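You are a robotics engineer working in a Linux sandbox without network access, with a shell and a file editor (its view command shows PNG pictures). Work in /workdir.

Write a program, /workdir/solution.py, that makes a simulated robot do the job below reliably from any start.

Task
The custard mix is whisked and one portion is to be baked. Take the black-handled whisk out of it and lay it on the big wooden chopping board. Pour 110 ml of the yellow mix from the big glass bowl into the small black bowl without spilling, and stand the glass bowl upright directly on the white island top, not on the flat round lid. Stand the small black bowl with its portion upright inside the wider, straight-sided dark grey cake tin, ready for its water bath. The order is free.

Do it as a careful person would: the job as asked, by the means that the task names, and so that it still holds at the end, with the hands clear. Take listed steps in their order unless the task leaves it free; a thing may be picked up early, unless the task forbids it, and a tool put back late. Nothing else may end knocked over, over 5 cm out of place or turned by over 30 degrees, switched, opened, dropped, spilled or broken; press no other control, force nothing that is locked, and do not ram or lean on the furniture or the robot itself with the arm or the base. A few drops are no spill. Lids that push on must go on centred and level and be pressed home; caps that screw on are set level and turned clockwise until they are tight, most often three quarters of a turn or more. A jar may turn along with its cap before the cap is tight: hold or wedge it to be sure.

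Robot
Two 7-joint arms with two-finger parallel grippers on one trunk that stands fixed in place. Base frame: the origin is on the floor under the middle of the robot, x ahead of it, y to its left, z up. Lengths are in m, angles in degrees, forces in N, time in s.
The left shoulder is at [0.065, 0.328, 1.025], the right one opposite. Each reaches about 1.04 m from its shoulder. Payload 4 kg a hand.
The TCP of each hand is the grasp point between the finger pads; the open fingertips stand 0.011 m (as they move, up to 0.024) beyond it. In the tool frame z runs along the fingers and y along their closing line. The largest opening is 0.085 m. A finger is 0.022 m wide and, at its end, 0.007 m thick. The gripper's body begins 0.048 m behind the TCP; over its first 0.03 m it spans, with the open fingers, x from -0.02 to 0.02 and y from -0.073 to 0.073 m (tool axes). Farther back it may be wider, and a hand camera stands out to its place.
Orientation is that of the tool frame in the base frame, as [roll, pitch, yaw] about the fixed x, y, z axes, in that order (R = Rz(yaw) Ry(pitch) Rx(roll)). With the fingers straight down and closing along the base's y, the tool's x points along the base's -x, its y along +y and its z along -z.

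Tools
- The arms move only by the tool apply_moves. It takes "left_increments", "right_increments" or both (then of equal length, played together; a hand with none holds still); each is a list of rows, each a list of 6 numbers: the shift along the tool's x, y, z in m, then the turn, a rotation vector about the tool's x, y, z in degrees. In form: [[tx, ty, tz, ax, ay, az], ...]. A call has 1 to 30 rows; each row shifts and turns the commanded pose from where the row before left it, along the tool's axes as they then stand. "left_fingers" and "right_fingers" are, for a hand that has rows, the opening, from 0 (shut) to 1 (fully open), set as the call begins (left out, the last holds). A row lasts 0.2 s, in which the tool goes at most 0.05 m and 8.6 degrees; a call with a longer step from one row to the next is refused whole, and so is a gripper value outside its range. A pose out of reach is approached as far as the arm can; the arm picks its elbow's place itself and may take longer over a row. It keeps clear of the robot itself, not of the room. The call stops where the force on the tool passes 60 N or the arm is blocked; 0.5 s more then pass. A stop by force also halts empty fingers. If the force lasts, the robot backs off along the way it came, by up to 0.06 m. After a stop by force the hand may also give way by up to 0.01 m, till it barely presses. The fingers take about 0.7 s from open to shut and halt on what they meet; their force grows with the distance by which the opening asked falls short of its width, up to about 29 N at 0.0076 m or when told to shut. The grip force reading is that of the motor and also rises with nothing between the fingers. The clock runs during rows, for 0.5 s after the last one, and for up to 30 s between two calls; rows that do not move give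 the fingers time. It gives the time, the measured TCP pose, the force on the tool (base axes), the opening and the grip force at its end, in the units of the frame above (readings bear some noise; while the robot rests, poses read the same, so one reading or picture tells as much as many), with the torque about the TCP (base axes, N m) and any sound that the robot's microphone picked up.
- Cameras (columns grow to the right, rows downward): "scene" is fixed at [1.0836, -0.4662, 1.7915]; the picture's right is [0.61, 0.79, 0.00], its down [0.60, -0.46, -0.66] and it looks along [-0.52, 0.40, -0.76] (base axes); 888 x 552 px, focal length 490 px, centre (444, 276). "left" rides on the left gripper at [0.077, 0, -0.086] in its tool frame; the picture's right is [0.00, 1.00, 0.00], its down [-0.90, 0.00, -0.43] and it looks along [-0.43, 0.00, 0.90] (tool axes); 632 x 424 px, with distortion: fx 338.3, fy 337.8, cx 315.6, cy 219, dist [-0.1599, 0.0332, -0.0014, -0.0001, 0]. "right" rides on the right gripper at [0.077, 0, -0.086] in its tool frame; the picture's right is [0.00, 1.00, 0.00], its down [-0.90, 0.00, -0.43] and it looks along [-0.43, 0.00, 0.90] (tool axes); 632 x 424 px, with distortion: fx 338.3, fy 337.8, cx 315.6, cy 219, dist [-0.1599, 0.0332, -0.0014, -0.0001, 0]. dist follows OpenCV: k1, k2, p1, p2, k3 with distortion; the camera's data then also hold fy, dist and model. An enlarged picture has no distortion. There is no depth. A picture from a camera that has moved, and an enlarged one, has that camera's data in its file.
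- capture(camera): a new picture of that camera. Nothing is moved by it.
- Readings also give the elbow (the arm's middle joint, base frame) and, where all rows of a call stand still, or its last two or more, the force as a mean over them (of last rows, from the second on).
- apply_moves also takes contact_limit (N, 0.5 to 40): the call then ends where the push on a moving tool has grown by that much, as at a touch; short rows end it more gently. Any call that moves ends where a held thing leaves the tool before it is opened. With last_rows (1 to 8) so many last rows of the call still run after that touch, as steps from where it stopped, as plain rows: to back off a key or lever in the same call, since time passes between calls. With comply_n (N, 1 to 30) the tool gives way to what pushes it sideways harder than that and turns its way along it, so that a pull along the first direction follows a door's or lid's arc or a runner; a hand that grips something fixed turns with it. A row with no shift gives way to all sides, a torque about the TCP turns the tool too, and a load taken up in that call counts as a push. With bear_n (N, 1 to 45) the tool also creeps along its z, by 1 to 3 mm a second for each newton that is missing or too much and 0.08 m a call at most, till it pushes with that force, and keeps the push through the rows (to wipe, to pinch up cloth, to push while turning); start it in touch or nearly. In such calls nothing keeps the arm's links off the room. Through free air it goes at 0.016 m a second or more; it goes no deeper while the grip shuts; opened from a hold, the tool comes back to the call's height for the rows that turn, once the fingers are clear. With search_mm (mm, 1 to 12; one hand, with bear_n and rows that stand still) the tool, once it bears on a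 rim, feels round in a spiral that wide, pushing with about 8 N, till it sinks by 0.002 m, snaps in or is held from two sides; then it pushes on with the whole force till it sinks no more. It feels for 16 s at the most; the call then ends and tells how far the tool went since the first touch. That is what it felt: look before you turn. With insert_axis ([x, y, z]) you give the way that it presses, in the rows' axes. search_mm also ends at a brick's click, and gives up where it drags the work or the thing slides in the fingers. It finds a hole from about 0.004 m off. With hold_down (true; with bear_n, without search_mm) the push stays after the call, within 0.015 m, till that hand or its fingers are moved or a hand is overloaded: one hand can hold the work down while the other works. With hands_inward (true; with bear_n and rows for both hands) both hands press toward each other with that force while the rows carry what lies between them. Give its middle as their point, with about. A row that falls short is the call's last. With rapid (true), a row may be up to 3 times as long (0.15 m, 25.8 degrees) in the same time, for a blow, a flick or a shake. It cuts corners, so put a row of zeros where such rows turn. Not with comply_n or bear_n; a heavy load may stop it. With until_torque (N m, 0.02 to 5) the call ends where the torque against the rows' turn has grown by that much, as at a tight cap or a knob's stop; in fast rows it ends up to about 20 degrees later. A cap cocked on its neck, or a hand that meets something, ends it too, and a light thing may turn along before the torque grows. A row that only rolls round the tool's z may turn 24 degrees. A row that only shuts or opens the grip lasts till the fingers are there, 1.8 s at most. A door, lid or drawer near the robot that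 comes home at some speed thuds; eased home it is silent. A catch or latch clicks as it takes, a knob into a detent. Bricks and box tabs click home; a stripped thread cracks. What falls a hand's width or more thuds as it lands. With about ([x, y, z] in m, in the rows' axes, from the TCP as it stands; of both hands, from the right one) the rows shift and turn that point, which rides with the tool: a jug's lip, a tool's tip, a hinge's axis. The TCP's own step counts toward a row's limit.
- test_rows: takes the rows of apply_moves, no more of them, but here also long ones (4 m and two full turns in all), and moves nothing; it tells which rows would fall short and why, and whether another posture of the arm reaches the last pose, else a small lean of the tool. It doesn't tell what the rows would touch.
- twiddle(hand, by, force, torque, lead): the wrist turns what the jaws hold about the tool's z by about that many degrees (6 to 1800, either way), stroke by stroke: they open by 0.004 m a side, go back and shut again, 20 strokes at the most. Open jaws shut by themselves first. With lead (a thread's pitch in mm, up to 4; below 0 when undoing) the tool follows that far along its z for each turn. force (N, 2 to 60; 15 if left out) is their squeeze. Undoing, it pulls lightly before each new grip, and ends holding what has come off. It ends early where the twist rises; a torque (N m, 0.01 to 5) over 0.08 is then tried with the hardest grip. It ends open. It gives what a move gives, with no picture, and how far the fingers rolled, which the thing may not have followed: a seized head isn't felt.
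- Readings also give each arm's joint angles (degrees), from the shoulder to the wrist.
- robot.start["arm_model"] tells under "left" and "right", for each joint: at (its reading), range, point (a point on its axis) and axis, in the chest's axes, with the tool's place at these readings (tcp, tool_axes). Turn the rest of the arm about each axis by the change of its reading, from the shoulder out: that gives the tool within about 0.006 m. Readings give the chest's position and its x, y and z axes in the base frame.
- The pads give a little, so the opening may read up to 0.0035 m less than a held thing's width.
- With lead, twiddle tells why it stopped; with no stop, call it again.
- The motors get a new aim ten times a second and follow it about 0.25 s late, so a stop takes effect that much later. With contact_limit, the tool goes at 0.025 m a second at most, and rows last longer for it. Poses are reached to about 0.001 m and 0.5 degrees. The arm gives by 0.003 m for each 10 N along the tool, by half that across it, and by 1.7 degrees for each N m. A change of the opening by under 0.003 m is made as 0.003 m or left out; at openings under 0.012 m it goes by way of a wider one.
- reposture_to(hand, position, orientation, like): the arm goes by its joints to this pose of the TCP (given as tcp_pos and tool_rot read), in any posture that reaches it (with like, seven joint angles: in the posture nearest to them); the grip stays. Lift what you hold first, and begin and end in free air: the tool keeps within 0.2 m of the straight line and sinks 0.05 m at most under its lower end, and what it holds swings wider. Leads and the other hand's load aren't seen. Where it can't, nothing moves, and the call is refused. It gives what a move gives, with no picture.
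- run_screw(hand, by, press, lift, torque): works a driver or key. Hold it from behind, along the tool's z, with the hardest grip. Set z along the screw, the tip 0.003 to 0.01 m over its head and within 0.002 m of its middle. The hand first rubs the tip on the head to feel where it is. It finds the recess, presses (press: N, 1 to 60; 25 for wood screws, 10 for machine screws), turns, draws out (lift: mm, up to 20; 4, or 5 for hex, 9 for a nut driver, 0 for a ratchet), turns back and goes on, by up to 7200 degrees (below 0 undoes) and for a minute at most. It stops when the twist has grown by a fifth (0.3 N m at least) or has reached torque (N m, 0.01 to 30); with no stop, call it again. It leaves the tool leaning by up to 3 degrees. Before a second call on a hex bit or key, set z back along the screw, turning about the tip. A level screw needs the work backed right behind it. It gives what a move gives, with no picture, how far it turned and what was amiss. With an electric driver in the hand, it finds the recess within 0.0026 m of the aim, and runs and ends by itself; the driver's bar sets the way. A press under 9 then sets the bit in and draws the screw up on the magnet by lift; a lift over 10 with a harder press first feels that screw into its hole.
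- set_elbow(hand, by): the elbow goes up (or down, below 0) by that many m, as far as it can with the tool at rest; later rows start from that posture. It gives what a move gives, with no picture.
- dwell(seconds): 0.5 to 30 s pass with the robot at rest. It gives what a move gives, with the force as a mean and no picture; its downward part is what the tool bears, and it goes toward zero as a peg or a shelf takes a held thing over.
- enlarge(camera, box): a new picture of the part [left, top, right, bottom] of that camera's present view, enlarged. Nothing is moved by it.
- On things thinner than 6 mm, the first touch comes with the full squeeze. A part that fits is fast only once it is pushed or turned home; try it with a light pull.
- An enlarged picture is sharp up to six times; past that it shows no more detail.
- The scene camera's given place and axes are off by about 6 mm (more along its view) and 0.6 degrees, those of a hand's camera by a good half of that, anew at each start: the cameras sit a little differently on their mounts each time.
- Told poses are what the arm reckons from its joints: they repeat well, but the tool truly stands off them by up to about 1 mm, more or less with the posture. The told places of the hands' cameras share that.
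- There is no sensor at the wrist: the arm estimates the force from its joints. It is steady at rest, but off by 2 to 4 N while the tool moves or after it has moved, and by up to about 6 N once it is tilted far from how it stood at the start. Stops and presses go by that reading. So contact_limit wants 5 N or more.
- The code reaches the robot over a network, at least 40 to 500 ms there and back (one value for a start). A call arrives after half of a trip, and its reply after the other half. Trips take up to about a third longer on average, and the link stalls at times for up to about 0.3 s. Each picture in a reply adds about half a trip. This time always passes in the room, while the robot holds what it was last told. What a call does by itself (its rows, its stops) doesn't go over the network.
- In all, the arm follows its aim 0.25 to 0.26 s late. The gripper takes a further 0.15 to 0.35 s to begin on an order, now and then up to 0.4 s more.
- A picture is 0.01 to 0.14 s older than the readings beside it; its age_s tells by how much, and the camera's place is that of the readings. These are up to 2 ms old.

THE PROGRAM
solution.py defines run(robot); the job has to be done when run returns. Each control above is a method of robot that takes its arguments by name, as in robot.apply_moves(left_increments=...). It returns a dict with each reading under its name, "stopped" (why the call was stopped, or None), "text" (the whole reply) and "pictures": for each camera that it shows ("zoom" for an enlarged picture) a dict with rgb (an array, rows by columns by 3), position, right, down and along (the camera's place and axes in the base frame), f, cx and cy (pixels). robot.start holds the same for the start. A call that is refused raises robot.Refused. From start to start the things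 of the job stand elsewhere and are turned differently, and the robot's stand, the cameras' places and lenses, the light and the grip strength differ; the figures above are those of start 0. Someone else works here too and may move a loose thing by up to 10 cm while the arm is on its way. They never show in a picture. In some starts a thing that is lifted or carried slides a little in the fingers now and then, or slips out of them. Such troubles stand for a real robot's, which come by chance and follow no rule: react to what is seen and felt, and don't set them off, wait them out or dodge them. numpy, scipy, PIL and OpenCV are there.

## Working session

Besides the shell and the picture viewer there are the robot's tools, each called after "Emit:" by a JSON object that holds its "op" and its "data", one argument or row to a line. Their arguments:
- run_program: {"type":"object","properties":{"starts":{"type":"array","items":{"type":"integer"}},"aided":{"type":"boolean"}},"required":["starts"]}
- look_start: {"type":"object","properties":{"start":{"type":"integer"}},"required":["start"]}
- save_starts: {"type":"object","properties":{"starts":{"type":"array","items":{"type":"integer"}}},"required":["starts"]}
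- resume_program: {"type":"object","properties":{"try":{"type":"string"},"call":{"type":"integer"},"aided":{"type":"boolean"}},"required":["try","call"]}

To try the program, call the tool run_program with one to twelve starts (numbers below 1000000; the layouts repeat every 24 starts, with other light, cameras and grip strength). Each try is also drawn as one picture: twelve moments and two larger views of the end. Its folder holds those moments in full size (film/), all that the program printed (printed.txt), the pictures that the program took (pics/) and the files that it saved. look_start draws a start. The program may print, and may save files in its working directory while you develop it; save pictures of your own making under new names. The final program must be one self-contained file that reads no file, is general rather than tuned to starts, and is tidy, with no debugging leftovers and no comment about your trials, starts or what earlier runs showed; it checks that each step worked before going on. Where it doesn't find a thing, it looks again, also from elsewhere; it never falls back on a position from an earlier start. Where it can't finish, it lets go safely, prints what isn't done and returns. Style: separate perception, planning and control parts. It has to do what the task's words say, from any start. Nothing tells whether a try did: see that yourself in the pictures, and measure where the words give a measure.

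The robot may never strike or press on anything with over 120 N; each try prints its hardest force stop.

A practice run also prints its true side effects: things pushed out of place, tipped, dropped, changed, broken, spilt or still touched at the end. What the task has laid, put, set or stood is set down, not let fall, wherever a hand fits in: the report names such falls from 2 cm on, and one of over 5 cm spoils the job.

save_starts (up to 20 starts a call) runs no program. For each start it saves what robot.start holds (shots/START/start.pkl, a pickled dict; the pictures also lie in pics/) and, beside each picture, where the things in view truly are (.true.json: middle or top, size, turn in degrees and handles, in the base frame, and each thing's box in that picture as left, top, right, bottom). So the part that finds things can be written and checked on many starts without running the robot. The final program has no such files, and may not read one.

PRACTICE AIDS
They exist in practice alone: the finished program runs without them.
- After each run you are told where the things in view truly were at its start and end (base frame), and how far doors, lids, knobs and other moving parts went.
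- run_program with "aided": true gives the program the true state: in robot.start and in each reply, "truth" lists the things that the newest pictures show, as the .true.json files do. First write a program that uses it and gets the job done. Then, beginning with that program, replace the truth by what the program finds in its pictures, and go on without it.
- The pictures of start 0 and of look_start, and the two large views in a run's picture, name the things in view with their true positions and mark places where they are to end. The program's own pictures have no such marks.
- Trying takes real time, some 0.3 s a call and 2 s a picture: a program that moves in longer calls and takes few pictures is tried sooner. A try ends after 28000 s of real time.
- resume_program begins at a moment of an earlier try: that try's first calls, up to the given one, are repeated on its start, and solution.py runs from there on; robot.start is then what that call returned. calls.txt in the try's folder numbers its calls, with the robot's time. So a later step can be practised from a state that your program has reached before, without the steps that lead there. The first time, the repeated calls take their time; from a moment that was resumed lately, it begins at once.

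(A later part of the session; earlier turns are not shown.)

```bash
cd /workdir; sed -n '330,617p' src/3_control.py; cat dev/wrap.py; cat dev/pt.py
```

```text
        hands = HANDS if guess is None or guess[1] > 0.1 else HANDS[::-1]
        for hand, other in (hands, hands[::-1]):
            self.body.stand_by([other])
            expected = [] if guess is None else [np.append(guess[:2], TOP + 0.05)]
            for target in expected + survey_points(self.body.arms[hand]):
                view = self.body.look(hand, target)
                found = None if view is None else find(view, target, 0.18)
                if found is not None:
                    return found
        raise Trouble(f"the {what} was not found")

    def locate(self, vessel):
        self.places[vessel.name] = self.search(vessel.name, self.places[vessel.name], self.finders[vessel.name])
        return self.places[vessel.name]

    def locate_whisk(self, hand, targets):
        """Middle and direction of the whisk's handle, looked for from two sides at one point after the other."""
        for target in targets:
            views = [self.body.look(hand, target + [0.0, side, 0.0]) for side in (-0.06, 0.06)]
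            whisk = None if None in views else find_whisk(views, target[2])
            if whisk is not None:
                return whisk
        raise Trouble("the whisk was not found")

    # ---- the whisk ----

    def take_whisk(self, hand, handle, axis):
        """Grip the handle; returns the hand's pose, or None if the handle was not caught."""
        grip = whisk_grip(self.body.arms[hand], handle, axis)
        if grip is None:
            raise Trouble("the whisk lies out of reach")
        above = shifted(grip, 0.055 * UP)
        if not self.body.travel({hand: above}, 0.75) or not handle_is_at(self.body.view(hand), handle, axis):
            return None
        self.body.move({hand: grip}, 0.01, contact_limit=8.0)
        if self.body.aim[hand][2, 3] < grip[2, 3] + 0.008:
            self.body.set_fingers([hand], 0.0)
            if self.holds_whisk(hand):
                return self.body.aim[hand]
            self.body.set_fingers([hand], 0.75)
        self.body.move({hand: above})
        return None

    def holds_whisk(self, hand):
        return 0.012 < self.body.width(hand) < 0.04

    def lay_whisk(self, hand, grip, axis):
        """Lift the gripped whisk, let it drain and lay it on the board; ends early if it slips out."""
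        body = self.body
        axes = with_wires_raised(grip, axis)
        goal = whisk_lay(body.arms[hand], axes, axis, self.board)
        if goal is None:
            body.set_fingers([hand], 0.75)
            raise Trouble("the board lies out of reach")
        raised = pose_of(np.append(grip[:2, 3], TRAVEL - 0.02), axes)
        draining = blend(grip, raised, 0.6)
        lift = straight(grip, draining, 0.012, 4.0) + [draining] * 12 + straight(draining, raised, 0.012, 4.0)
        if body.play({hand: lift}) or not self.holds_whisk(hand):
            return
        for _ in range(3):
            if body.move({hand: shifted(goal, (TRAVEL - 0.02 - goal[2, 3]) * UP)}, 0.03):
                break
            board = find_board(body.view(hand), self.board[:3, 3], 0.12)
            if board is None or level_distance(board[:3, 3], self.board[:3, 3]) < 0.035:
                break
            goal, self.board = shifted(goal, board[:3, 3] - self.board[:3, 3]), board
        if not self.holds_whisk(hand):
            return
        body.move({hand: pose_of(np.append(body.aim[hand][:2, 3], goal[2, 3] + 0.025), goal[:3, :3])}, 0.02)
        body.move({hand: shifted(body.aim[hand], -0.04 * UP)}, 0.003, contact_limit=6.0)
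        body.set_fingers([hand], 0.6)
        body.move({hand: body.aim[hand] @ pose_of([0.0, 0.0, -0.07])}, 0.02)

    def move_whisk(self):
        self.body.stand_by()
        self.board = self.search("chopping board", None if self.board is None else self.board[:3, 3], find_board)
        hand = "left" if self.board[1, 3] > 0.0 else "right"
        glass = self.places[GLASS.name]
        glass = self.locate(GLASS) if glass is None else glass
        targets = [glass + 0.16 * radial(azimuth) + 0.12 * UP for azimuth in (180.0, 120.0, 240.0, 60.0, 300.0, 0.0)]
        targets += [point + 0.02 * UP for point in survey_points(self.body.arms[hand])]
        last = []
        for _ in range(7):
            handle, axis = self.locate_whisk(hand, last + targets)
            if lies_on(self.board, handle, axis):
                return
            grip = self.take_whisk(hand, handle, axis)
            if grip is not None:
                self.lay_whisk(hand, grip, axis)
                last = [np.append(self.body.tool(hand)[:2, 3], BOARD_TOP + 0.015)]
        raise Trouble("the whisk could not be laid on the board")

    # ---- the bowls ----

    def confirm(self, vessel, rim, hands):
        """Foot point of a standing bowl as the hands see it from over their grips; None if it has gone."""
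        views = {hand: self.body.view(hand) for hand in hands}
        foot = rim[:3, 3] - rim_of(vessel)[1] * UP
        if vessel is BLACK:
            feet = [find_dark_vessel(view, BLACK, foot, 0.13) for view in views.values()]
            feet = [seen for seen in feet if seen is not None]
            return np.mean(feet, axis=0) if feet and level_distance(feet[0], feet[-1]) < 0.02 else None
        middles = rim_seen_by_each(views, rim)
        if middles is None:
            return None
        middle = np.mean(list(middles.values()), axis=0)
        for hand, seen in middles.items():
            self.body.calibrate(hand, seen, np.append(middle[:2], rim[2, 3]))
        return np.append(middle[:2], foot[2])

    def pinch(self, vessel, heading, grips):
        """Shut the fingers on a standing bowl's rim; returns the rim's pose, or None if it was not caught."""
        body, pinch = self.body, PINCHES[vessel.name]

        def above(rim):
            return {hand: off_the_rim(vessel, rim, grip) for hand, grip in grips.items()}

        for _ in range(3):
            expected = self.places[vessel.name]
            rim = rim_frame(vessel, expected, heading)
            foot = self.confirm(vessel, rim, grips) if body.travel(above(rim), pinch.opening) else None
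            if foot is None:
                return None
            self.places[vessel.name] = foot
            if level_distance(expected, foot) < 0.018:
                break
        else:
            return None
        rim = rim_frame(vessel, foot, heading)
        body.move(above(rim))
        if not body.move({hand: rim @ grip for hand, grip in grips.items()}, 0.01, contact_limit=8.0):
            body.set_fingers(grips, 0.0)
            if all(pinch.thinnest < body.width(hand) < 0.014 for hand in grips):
                return rim
            body.set_fingers(grips, pinch.opening)
        body.move(above(rim), 0.01)
        return None

    def take_glass(self):
        for _ in range(4):
            self.body.stand_by()
            heading = glass_heading(self.body.arms, self.locate(GLASS))
            if heading is None:
                raise Trouble("the glass bowl stands out of reach")
            rim = self.pinch(GLASS, heading, GLASS_GRIPS)
            if rim is not None:
                self.lid = self.places[GLASS.name] if self.lid is None else self.lid
                return GlassHold(self.body, rim)
        raise Trouble("the glass bowl could not be taken")

    def stand_glass(self, hold):
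        """Stand the held glass bowl on a free part of the island top, or else back where it was."""
        home, facing = np.append(hold.origin[:2, 3], TOP), azimuth_of(hold.origin[:3, 0])
        keep_off = [(self.lid, LID_RADIUS + GLASS.outside[0, 0] + 0.018),
                    *((self.places[vessel.name], rim_of(vessel)[0] + 0.165) for vessel in (BLACK, TIN))]
        if tilt_of(hold.rim) > 10.0:
            hold.carry(shifted(hold.rim, 0.012 * UP))
        hold.hover(home, facing)
        hold.inspect()
        places, clearance = clearance_map([hold.view(camera) for camera in ("scene", *HANDS)])
        spots = free_spots(places, clearance - 0.065, self.board, keep_off, home)
        if level_distance(home, self.lid) > keep_off[0][1]:
            spots = chain([home], spots)
        ways = ((spot, glass_heading(self.body.arms, spot)) for spot in spots)
        for spot, heading in chain(islice((way for way in ways if way[1] is not None), 3), [(home, facing)]):
            with suppress(Trouble):
                hold.lift()
                hold.hover(spot, heading)
                hold.inspect()
                if hold.lower(spot, heading):
                    self.places[GLASS.name] = spot
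                    return

    @contextmanager
    def glass_in_hands(self):
        """Lift the glass bowl and, whatever happens meanwhile, stand it on the island top again."""
        hold = self.take_glass()
        try:
            hold.lift()
            yield hold
        finally:
            with suppress(Trouble):
                self.stand_glass(hold)
            hold.release()

    def set_black_bowl(self, hold, goal, track):
        """Lower the held black bowl onto a foot point; returns where it stands, or None if it is still held up."""
        for _ in range(3):
            heading = black_bowl_heading(self.body.arms, hold.grips, goal)
            if heading is None:
                break
            hold.lift()
            hold.hover(goal, heading)
            seen = track(hold) if track else None
            if seen is not None and level_distance(seen, goal) > 0.008:
                goal = seen
            elif hold.lower(goal, heading):
                return goal
        return None

    def move_black_bowl(self, goal, attempt, track=None):
        """Stand the black bowl on a foot point, or else back where it was; track tells where that point now is."""
        start = self.locate(BLACK)
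        neighbours = [(vessel, self.places[vessel.name]) for vessel in (GLASS, TIN)]
        ways = list(islice(black_bowl_ways(self.body.arms, start, goal, neighbours), 1 + attempt // 2))
        if not ways:
            raise Trouble("the black bowl stands out of reach")
        grips, heading = ways[-1]
        self.body.stand_by([hand for hand in HANDS if hand not in grips])
        rim = self.pinch(BLACK, heading, grips)
        if rim is None:
            return
        hold = Hold(self.body, BLACK, grips, rim)
        with suppress(Trouble):
            if self.set_black_bowl(hold, goal, track) is None:
                self.set_black_bowl(hold, self.places[BLACK.name], None)
        self.places[BLACK.name] = np.append(hold.rim[:2, 3], TOP)
        hold.release()

    def make_room_to_pour(self):
        """Move the black bowl if the two hands could not pour into it where it stands."""
        def handy(foot):
            return pouring_heading(self.body.arms, foot, 40.0) is not None

        for attempt in range(4):
            bowl = self.locate(BLACK)
            if handy(bowl):
                return
            places, clearance = clearance_map([self.body.view(camera) for camera in ("scene", *HANDS)], bowl)
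            keep_off = [(self.places[GLASS.name], LID_RADIUS + 0.07), (self.places[TIN.name], rim_of(TIN)[0] + 0.08)]
            spot = next(filter(handy, free_spots(places, clearance - 0.05, self.board, keep_off, bowl)), None)
            if spot is not None:
                self.move_black_bowl(spot, attempt)
        raise Trouble("there is no place to pour")

    def pour_portion(self):
        for tries_left in (2, 1, 0):
            self.locate(TIN)
            self.make_room_to_pour()
            try:
                with self.glass_in_hands() as hold:
                    pour = Pour(hold, self.places[BLACK.name], self.poured)
                    try:
                        pour.run()
                    finally:
                        self.poured, self.places[BLACK.name] = pour.poured, pour.bowl
                return
            except Trouble:
                if not tries_left:
                    raise

    def check_glass(self):
        """See that the glass bowl stands clear of the lid, and move it if it does not."""
        for _ in range(3):
            if level_distance(self.locate(GLASS), self.lid) > LID_RADIUS + GLASS.outside[0, 0]:
                return
            with self.glass_in_hands():
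                pass
        raise Trouble("no free place was found for the glass bowl")

    def stand_in_tin(self):
        def track(hold):
            now = find_dark_vessel(hold.view("scene"), TIN, tin)
            return None if now is None or before is None else floor + now - before

        for attempt in range(5):
            tin = self.locate(TIN)
            floor, before = tin + TIN.inside[0, 1] * UP, find_dark_vessel(self.body.view("scene"), TIN, tin)
            self.move_black_bowl(floor, attempt, track)
            if self.search(TIN.name, self.places[BLACK.name], portion_in_tin):
                return
        raise Trouble("the black bowl could not be stood in the cake tin")


def run(robot):
    job = Job(robot)
    steps = [("the whisk is not on the board", job.move_whisk),
             ("the portion is not poured", job.pour_portion),
             ("the glass bowl does not stand on the island top", job.check_glass),
             ("the black bowl does not stand in the cake tin", job.stand_in_tin)]
    for index, (_, step) in enumerate(steps):
        try:
            step()
        except (Trouble, robot.Refused) as trouble:
            print(f"Stopped: {trouble}.")
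            print("Not done:", "; ".join(undone for undone, _ in steps[index:]))
            break
    job.body.stand_by()

# ---------------- dev wrapper ----------------
import pickle as _pk, time as _tm, traceback as _tb
np.set_printoptions(suppress=True, precision=3, linewidth=200)
_S = {'n': 0, 'truth': {}, 'meta': {}}
def _f(x):
    if isinstance(x, np.ndarray):
        if x.shape == (4, 4): return 'P%s r%s' % (x[:3, 3].round(4), turn_vector(x[:3, :3]).round(1))
        return str(x.round(4)) if x.size < 10 else 'arr'
    if isinstance(x, (tuple, list)): return '(' + ', '.join(_f(v) for v in x) + ')'
    if isinstance(x, float): return '%.3f' % x
    return str(x)[:80]
class _Proxy:
    def __init__(s, r): s.r = r; s.start = r.start; s.Refused = r.Refused; s.note(r.start)
    def note(s, r):
        for t in r.get('truth') or []:
            key = t['name'] + ('' if 'centre' in t else '_top'); v = (t.get('centre', t.get('top')), t.get('tilt'), t.get('handles'))
            if _S['truth'].get(key) != v and t['name'] in ('whisk', 'glass mixing bowl', 'black bowl', 'cake tin', 'chopping board', 'bowl lid'): print('      TRUTH', key, *[a for a in v if a is not None])
            _S['truth'][key] = v
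    def __getattr__(s, name):
        def call(**k):
            r = getattr(s.r, name)(**k); _S['n'] += 1
            ex = [l for l in r['text'].split('\n') if l and not l.startswith(('left_', 'right_', 'time_s', 'chest', 'left joints', 'right joints'))]
            if name in ('capture', 'enlarge'):
                p = list(r['pictures'].values())[0]
                print('%3d        %s %s %s' % (_S['n'], name, k['camera'], k.get('box', '')), (list(r), r['text']) if _S['n'] < 8 else '')
                _pk.dump(({**p, 'rgb': cv2.imencode('.png', p['rgb'])[1] if _KEEP else None}, r.get('truth'), _S['state']), open('v%03d.pkl' % _S['n'], 'wb'))
            else:
                _S['state'] = r
                hs = [h for h in HANDS if h + '_increments' in k or k.get('hand') == h]
                print('%3d %6.1f %s' % (_S['n'], r['time_s'], name[:6]), *['%s n%d %s F%s w%.4f J%s' % (h[0], len(k.get(h + '_increments', [])), r[h + '_tcp_pos'], [round(v) for v in r[h + '_contact_force']], r[h + '_grip_width'], [round(v) for v in r[h + '_joint angles']]) for h in hs], ex or '', ('STOP ' + r['stopped']) if r['stopped'] else '')
            s.note(r); return r
        return call
def _log(name, owner=None):
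    g = globals(); fn = getattr(owner, name) if owner else g[name]
    def w(*a, **k):
        t = _tm.process_time(); out = fn(*a, **k)
        print('      %s%s -> %s [%.2fs]' % (name, ' ' + a[1].name if len(a) > 1 and isinstance(a[1], Vessel) else '', _f(out), _tm.process_time() - t)); return out
    if owner: setattr(owner, name, w)
    else: g[name] = w
for _n in ('spot_dark_vessel', 'fit_dark_rim', 'spot_custard', 'fit_glass_rim', 'black_bowl_under_lip', 'custard_in_glass', 'custard_in_black_bowl', 'find_board', 'find_whisk', 'handle_is_at', 'lies_on', 'pouring_heading', 'black_bowl_heading', 'glass_heading', 'portion_in_tin'): _log(_n)
_log('sink', Hold); _log('poured', Flow); _log('wanted_tilt', Flow)
_KEEP = True
_prun = Pour.run
def _pr(self):
    try: _prun(self)
    finally: print('RESULT poured %.1f fill %s heading %s tilt %.1f trip %.2f looks %d' % (self.poured, self.fill, self.heading, self.tilt, self.body.trip, self.looks))
Pour.run = _pr
_tinit = Trouble.__init__
def _ti(self, *a): print('RESULT trouble at call', _S['n'], *a); _tinit(self, *a)
Trouble.__init__ = _ti
_run = run
def run(robot):
    if _DRY:
        def dry(self):
            global brimming_tilt
            old = brimming_tilt; brimming_tilt = lambda v: old(v) - 4
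            try: self.line_up()
            finally: brimming_tilt = old
            flow = Flow(self.fill, 0, self.body.time, self.tilt); self.sight(flow); self.sight(flow); self.poured = 110
        Pour.run = dry
        g = globals(); g['portion_in_tin'] = lambda *a: True
    import contextlib
    with open('log.txt', 'w', buffering=1) as fh, contextlib.redirect_stdout(fh):
        try: _run(_Proxy(robot))
        except Exception: print(_tb.format_exc())
    print(''.join([l for l in open('log.txt') if l.startswith(('Stopped', 'Not done', 'Traceback', 'RESULT')) or 'Error' in l]))
import pickle,json,time,sys,glob
exec(open('src/0_head.py').read());exec(open('src/1_perception.py').read())
np.set_printoptions(suppress=True,precision=1,linewidth=170)
def tool(s,h): return pose_of(s[h+'_tcp_pos'],Rotation.from_euler('xyz',s[h+'_tool_rot'],degrees=True).as_matrix())
def hv(p,s,h): return View(p,finger_corners(tool(s,h),s[h+'_grip_width']))
def err(a,b): return 'none' if a is None else str(((np.array(a)[:2]-np.array(b)[:2])*1e3).round().astype(int))
def lv(run,n):
    p,t,s=pickle.load(open(f'runs/{run}/v{n:03d}.pkl','rb'));p['rgb']=cv2.imdecode(p['rgb'],1);return p,{x['name']:x for x in t or [] if 'centre' in x},s
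def draw(a,v,pts,col=(255,0,0)):
    for u in v.project(pts):
        if abs(u).max()<5000: cv2.circle(a,(int(round(u[0]*8)),int(round(u[1]*8))),8,col,-1,cv2.LINE_AA,3)
def sheet(ims,cols,H=330,out='dev/m.png'):
    ims=[cv2.resize(i,(int(i.shape[1]*H/i.shape[0]),H),interpolation=cv2.INTER_AREA) for i in ims];W=max(i.shape[1] for i in ims)
    ims=[np.pad(i,((0,0),(0,W-i.shape[1]),(0,0))) for i in ims]
    while len(ims)%cols: ims.append(np.zeros_like(ims[0]))
    cv2.imwrite(out,np.vstack([np.hstack(ims[k:k+cols]) for k in range(0,len(ims),cols)])[...,::-1])
def lab(a,t): a=a.copy();cv2.putText(a,str(t),(5,22),0,.8,(255,0,0),2);return a
```

```bash
cd /workdir; head -90 runs/013_start4/log.txt | cut -c1-260; ls runs | tail -30
```

```text
      TRUTH whisk [0.572, 0.028, 0.999] 29 [[0.495, 0.013, 1.042]]
      TRUTH glass mixing bowl [0.647, 0.038, 0.96] 0
      TRUTH black bowl [0.469, 0.247, 0.945] 0
      TRUTH cake tin_top [0.74, 0.31, 0.914]
      TRUTH bowl lid [0.632, 0.036, 0.915] 0
      TRUTH chopping board [0.612, -0.322, 0.935] 0
      TRUTH cake tin [0.74, 0.31, 0.947] 0
      spot_custard -> ([0.644 0.044 0.95 ], 0.752) [0.38s]
      fit_glass_rim -> (P[0.649 0.047 1.004] r[0. 0. 0.], 0.566) [0.02s]
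      spot_dark_vessel black bowl -> ([0.468 0.252 0.91 ], 0.883) [0.28s]
      fit_dark_rim black bowl -> (P[0.465 0.246 0.98 ] r[0. 0. 0.], 0.726) [0.01s]
      spot_dark_vessel cake tin -> ([0.732 0.308 0.91 ], 0.895) [0.27s]
      fit_dark_rim cake tin -> (P[0.737 0.314 0.984] r[0. 0. 0.], 1.000) [0.01s]
      find_board -> P[ 0.613 -0.309  0.96 ] r[ 0.  0. -3.] [0.74s]
  1    3.2 apply_ l n4 [0.3796, 0.3802, 1.1912] F[0, -1, 0] w0.0853 J[-74, 12, -81, 76, 12, 101, 176]  
  2   12.1 repost l n0 [0.3802, 0.3803, 1.1895] F[1, 0, 2] w0.0853 J[-16, -16, 0, 98, -7, 73, 16]  
  3   14.6 apply_ r n5 [0.3801, -0.2594, 1.1902] F[0, -2, -1] w0.0853 J[19, 2, 7, 78, 0, 100, 168]  
  4   25.5 repost r n0 [0.3806, -0.2596, 1.1898] F[-1, 0, 0] w0.0853 J[14, -15, -4, 98, 7, 74, -19]  
  5   27.5 apply_ r n4 [0.5015, -0.3125, 1.15] F[0, 2, 0] w0.0000 J[11, -4, 8, 99, 1, 55, -2]  
  6        capture right  (['stopped', 'text', 'taken', 'truth', 'pictures'], 'taken')
      find_board -> P[ 0.602 -0.32   0.96 ] r[0. 0. 0.] [0.21s]
  7   31.1 apply_ r n8 [0.4035, -0.0421, 1.1506] F[-2, 1, 0] w0.0000 J[29, 0, -21, 95, 18, 60, -37]  
  8        capture right  
  9   32.7 apply_ r n3 [0.4066, 0.0717, 1.1497] F[0, 2, -1] w0.0000 J[39, 14, -26, 81, 27, 66, -47]  
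 10        capture right  
      find_whisk -> ([0.491 0.017 1.04 ], [ 0.853  0.168 -0.494]) [0.10s]
      lies_on -> False [0.00s]
 11   37.0 apply_ r n8 [0.5082, 0.0208, 1.0887] F[-3, -1, 0] w0.0639 J[30, 39, -22, 45, 14, 97, -34]  
 12        capture right  
      handle_is_at -> True [0.02s]
 13   40.2 apply_ r n6 [0.5085, 0.0206, 1.0333] F[-2, 0, 0] w0.0639 J[28, 39, -22, 56, 14, 87, -35]  
 14   42.7 apply_ r n5 [0.5084, 0.0206, 1.0335] F[-2, -1, 0] w0.0264 J[28, 39, -22, 56, 14, 87, -35]  
      TRUTH whisk [0.568, 0.029, 0.998] 29 [[0.49, 0.017, 1.04]]
 15   44.7 apply_ r n22 [0.5078, 0.0205, 1.0917] F[0, 1, 0] w0.0000 J[31, 24, -20, 73, 21, 69, -42] ['stopped in row 7 (right hand): the held thing left the tool; the commanded pose is now the measured one'] STOP stopped in row 7 (right hand): the held thing l
      TRUTH whisk [0.509, 0.019, 1.008] 34 [[0.435, 0.006, 0.959]]
 16   46.6 apply_ r n6 [0.4049, -0.0702, 1.1493] F[-2, 2, -1] w0.0000 J[25, -3, -21, 98, 16, 59, -35]  
      TRUTH whisk [0.493, 0.016, 0.996] 33 [[0.419, 0.001, 0.947]]
 17        capture right  
 18   49.1 apply_ r n4 [0.4086, 0.04, 1.1512] F[-2, -1, 0] w0.0000 J[35, 10, -27, 85, 25, 64, -46]  
 19        capture right  
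      find_whisk -> None [0.08s]
 20   51.5 apply_ r n3 [0.4035, -0.0404, 1.1502] F[-1, 2, 0] w0.0000 J[27, 0, -24, 95, 18, 60, -37]  
 21        capture right  
 22   54.0 apply_ r n3 [0.4074, 0.0698, 1.1504] F[-1, 1, 0] w0.0000 J[37, 13, -28, 81, 28, 65, -48]  
 23        capture right  
      find_whisk -> None [0.09s]
 24   55.6 apply_ r n3 [0.4849, 0.0937, 1.1502] F[-2, 2, -1] w0.0000 J[37, 23, -26, 68, 30, 69, -43]  
 25        capture right  
 26   57.4 apply_ r n3 [0.4864, 0.2077, 1.1508] F[-1, 2, -1] w0.0000 J[50, 37, -24, 45, 34, 78, -43]  
 27        capture right  
      find_whisk -> None [0.07s]
 28   61.1 apply_ r n10 [0.4837, -0.1662, 1.1502] F[0, 0, 0] w0.0000 J[9, -1, -17, 96, 9, 56, -18]  
 29        capture right  
 30   63.5 apply_ r n3 [0.4821, -0.0583, 1.1505] F[-2, 1, 0] w0.0000 J[19, 7, -24, 88, 19, 59, -34]  
 31        capture right  
      find_whisk -> None [0.09s]
 32   65.7 apply_ r n5 [0.6006, 0.0871, 1.1486] F[-1, 2, 1] w0.0000 J[34, 26, -19, 72, 41, 49, -49]  
 33        capture right  
 34   67.5 apply_ r n4 [0.6038, 0.1982, 1.1503] F[-2, 2, 0] w0.0000 J[45, 38, -18, 52, 43, 58, -48]  
 35        capture right  
      find_whisk -> None [0.10s]
 36   71.4 apply_ r n10 [0.5967, -0.1688, 1.1505] F[0, 1, -1] w0.0000 J[8, 6, -16, 98, 24, 34, -30]  
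 37        capture right  
 38   73.7 apply_ r n3 [0.5987, -0.062, 1.1511] F[0, 2, 1] w0.0000 J[20, 13, -18, 90, 33, 40, -42]  
 39        capture right  
      find_whisk -> None [0.07s]
 40   76.1 apply_ r n3 [0.6775, -0.0395, 1.1505] F[-1, 0, -1] w0.0000 J[19, 24, -19, 76, 35, 43, -40]  
 41        capture right  
 42   78.1 apply_ r n3 [0.6793, 0.0725, 1.1499] F[-1, 1, 0] w0.0000 J[31, 33, -18, 60, 38, 51, -42]  
 43        capture right  
      find_whisk -> None [0.09s]
 44   82.7 apply_ r n14 [0.3955, -0.357, 1.1502] F[-1, 2, 0] w0.0000 J[2, -19, 5, 110, 1, 59, 2]  
 45        capture right  
 46   85.0 apply_ r n3 [0.3948, -0.252, 1.1508] F[0, 1, -1] w0.0000 J[5, -17, -9, 108, 1, 59, -8]  
 47        capture right  
      find_whisk -> None [0.09s]
 48   88.0 apply_ r n6 [0.5752, -0.3928, 1.1511] F[0, 1, 0] w0.0000 J[-3, 7, 7, 88, -5, 55, 8]  
 49        capture right  
 50   90.3 apply_ r n3 [0.5748, -0.2862, 1.15] F[-1, 1, 1] w0.0000 J[7, 7, 1, 88, 1, 56, -3]  
 51        capture right  
      find_whisk -> None [0.08s]
 52   92.0 apply_ r n3 [0.5559, -0.1745, 1.1501] F[-2, 1, 0] w0.0000 J[18, 8, -4, 86, 9, 57, -17]  
 53        capture right  
 54   94.4 apply_ r n3 [0.5568, -0.0637, 1.1512] F[0, 0, -1] w0.0000 J[28, 14, -8, 78, 15, 60, -26]  
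 55        capture right  
      find_whisk -> None [0.05s]
 56   97.2 apply_ r n5 [0.3981, -0.1345, 1.1495] F[-1, 1, -1] w0.0000 J[27, -9, -10, 103, 12, 58, -27]  
 57        capture right  
 58   99.7 apply_ r n4 [0.3998, -0.0261, 1.1496] F[0, 1, 0] w0.0000 J[33, 2, -20, 94, 19, 61, -40]  
 59        capture right  
005_start0
006_start0
007_start0
008_start0
008_start2
008_start6
009_start0
009_start6
010_start0
010_start1
010_start2
010_start3
010_start4
010_start5
010_start6
010_start7
011_start6
012_start2
013_start0
013_start1
013_start10
013_start11
013_start2
013_start3
013_start4
013_start5
013_start6
013_start7
013_start8
013_start9
```

```bash
cd /workdir; cat dev/sh2.py; ls runs/013_start4 | head -80; python3 dev/sh2.py 3 400 013_start4:8 013_start4:10 013_start4:17 013_start4:19 013_start8:17 013_start8:19
```

```text
exec(open('dev/pt.py').read())
sheet([lab(lv(a.split(':')[0],int(a.split(':')[1]))[0]['rgb'],a[4:]) for a in sys.argv[3:]],int(sys.argv[1]),int(sys.argv[2]))
calls.txt
film
film.png
log.txt
pics
printed.txt
solution.py
v006.pkl
v008.pkl
v010.pkl
v012.pkl
v017.pkl
v019.pkl
v021.pkl
v023.pkl
v025.pkl
v027.pkl
v029.pkl
v031.pkl
v033.pkl
v035.pkl
v037.pkl
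v039.pkl
v041.pkl
v043.pkl
v045.pkl
v047.pkl
v049.pkl
v051.pkl
v053.pkl
v055.pkl
v057.pkl
v059.pkl
v061.pkl
v063.pkl
v065.pkl
v067.pkl
```

View /workdir/dev/m.png

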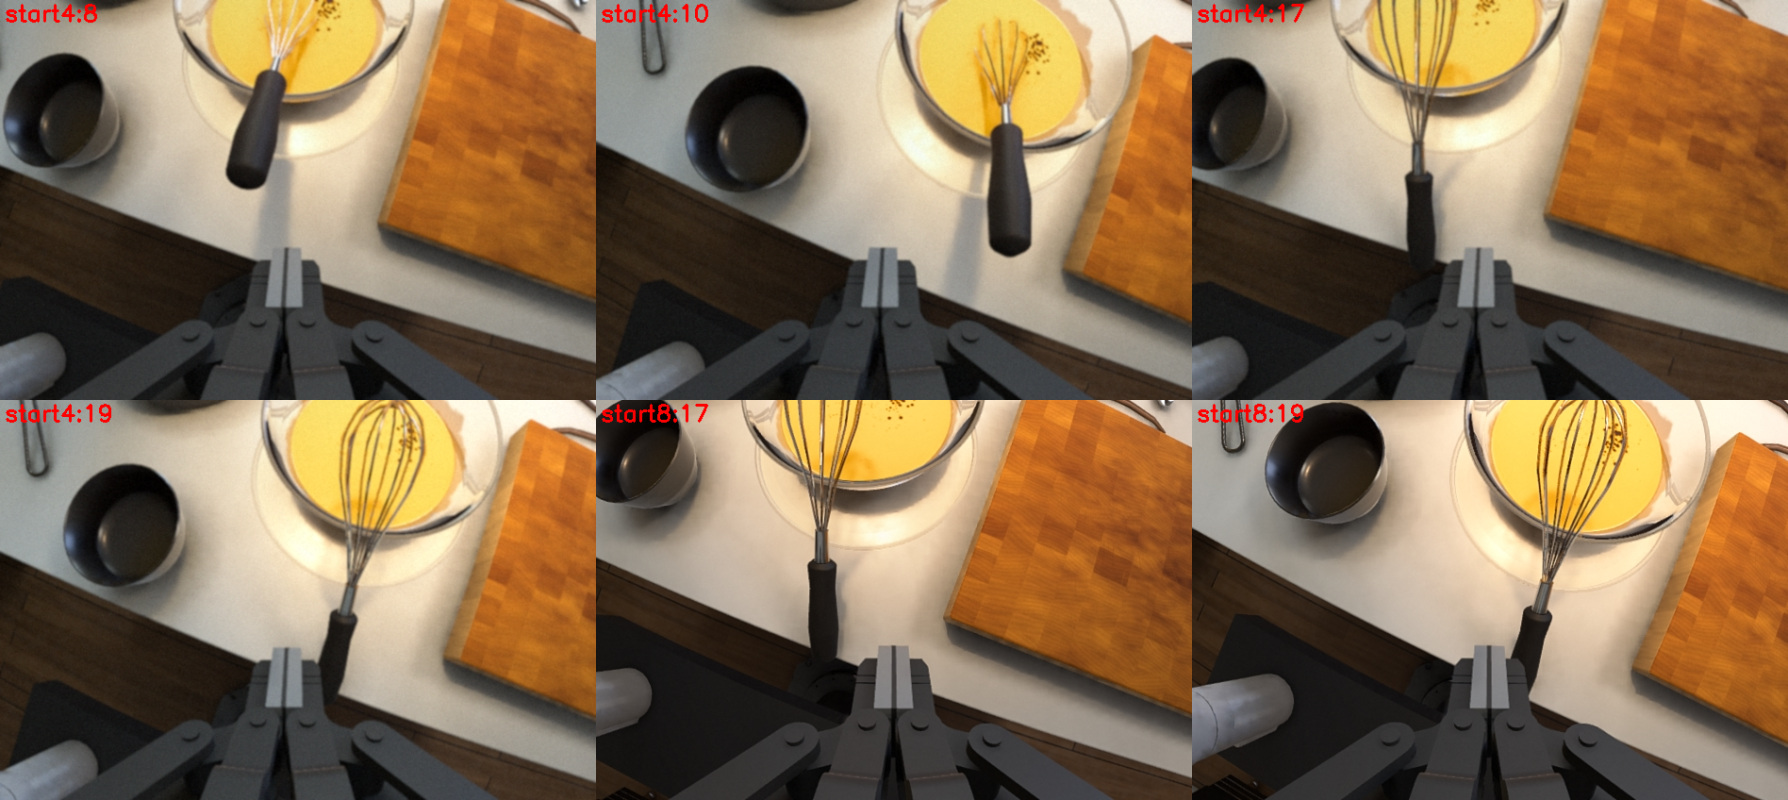

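```bash
cd /workdir; grep -l "left the tool" runs/*/log.txt; grep -H "left the tool" runs/*/log.txt | cut -c1-200; grep -H "slipped" runs/*/log.txt | cut -c1-200; echo; sed -n '18,40p' runs/013_start8/log.txt | cut -c1-220; cat runs/013_start4/printed.txt | tail -30
```

```text
runs/010_start6/log.txt
runs/011_start6/log.txt
runs/013_start4/log.txt
runs/013_start8/log.txt
runs/010_start6/log.txt:111  210.9 apply_ l n11 [0.3578, 0.311, 1.0773] F[1, -1, -3] w0.0000 J[4, -18, 16, 121, -18, 57, 24] ['stopped in row 11 (left hand): the held thing left the tool; the commande
runs/011_start6/log.txt: 25  227.4 apply_ l n1 [0.358, 0.3159, 1.0341] F[2, -2, -3] w0.0000 J[5, -15, 19, 128, -21, 49, 31] ['stopped in row 1 (left hand): the held thing left the tool; the commanded 
runs/013_start4/log.txt: 15   44.7 apply_ r n22 [0.5078, 0.0205, 1.0917] F[0, 1, 0] w0.0000 J[31, 24, -20, 73, 21, 69, -42] ['stopped in row 7 (right hand): the held thing left the tool; the commanded
runs/013_start8/log.txt: 15   38.7 apply_ r n22 [0.4112, 0.0171, 1.0934] F[-2, 1, 0] w0.0000 J[23, 18, -41, 85, 29, 70, -58] ['stopped in row 7 (right hand): the held thing left the tool; the commande
runs/010_start6/log.txt:RESULT trouble at call 111 the black bowl slipped from the fingers

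  4   24.5 repost r n0 [0.38, -0.2603, 1.1906] F[-2, 1, 2] w0.0853 J[14, -15, -4, 98, 7, 74, -19]  
  5   26.0 apply_ r n2 [0.3885, -0.3213, 1.1493] F[-2, 0, 1] w0.0000 J[13, -20, 7, 110, 5, 60, -6]  
  6        capture right  (['stopped', 'text', 'taken', 'truth', 'pictures'], 'taken')
      find_board -> P[ 0.513 -0.323  0.96 ] r[ 0.  0. -3.] [0.19s]
  7   28.4 apply_ r n8 [0.2947, -0.0591, 1.1508] F[-1, 0, 2] w0.0000 J[20, -13, -34, 104, 10, 62, -36]  
  8        capture right  
  9   29.7 apply_ r n3 [0.2954, 0.053, 1.1512] F[-2, -1, 2] w0.0000 J[25, 5, -51, 91, 28, 67, -55]  
 10        capture right  
      find_whisk -> ([0.394 0.014 1.045], [ 0.847  0.158 -0.508]) [0.09s]
      lies_on -> False [0.00s]
 11   31.9 apply_ r n7 [0.4121, 0.0166, 1.0937] F[-2, 1, 0] w0.0640 J[22, 30, -42, 64, 20, 92, -49]  
 12        capture right  
      handle_is_at -> True [0.01s]
 13   34.8 apply_ r n6 [0.4116, 0.0171, 1.0384] F[-2, 1, 1] w0.0640 J[20, 32, -42, 73, 21, 83, -50]  
 14   37.0 apply_ r n5 [0.4116, 0.0171, 1.0383] F[-2, 1, 1] w0.0267 J[20, 32, -42, 73, 21, 83, -50]  
      TRUTH whisk [0.472, 0.028, 0.999] 29 [[0.394, 0.014, 1.042]]
 15   38.7 apply_ r n22 [0.4112, 0.0171, 1.0934] F[-2, 1, 0] w0.0000 J[23, 18, -41, 85, 29, 70, -58] ['stopped in row 7 (right hand): the held thing left the tool; the commanded pose is now the measured one'] STOP stoppe
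      TRUTH whisk [0.424, 0.018, 1.006] 38 [[0.353, 0.003, 0.953]]
 16   40.5 apply_ r n6 [0.3109, -0.08, 1.1501] F[-2, 1, 2] w0.0000 J[13, -15, -34, 105, 6, 61, -30]  
      TRUTH whisk [0.398, 0.017, 0.997] 33 [[0.326, -0.002, 0.948]]
 17        capture right  
 18   41.9 apply_ r n3 [0.314, 0.0327, 1.1492] F[-1, 0, 2] w0.0000 J[18, 4, -54, 93, 26, 66, -53]  
 19        capture right  
RESULT trouble at call 67 the whisk was not found
Stopped: the whisk was not found.
Not done: the whisk is not on the board; the portion is not poured; the glass bowl does not stand on the island top; the black bowl does not stand in the cake tin
```

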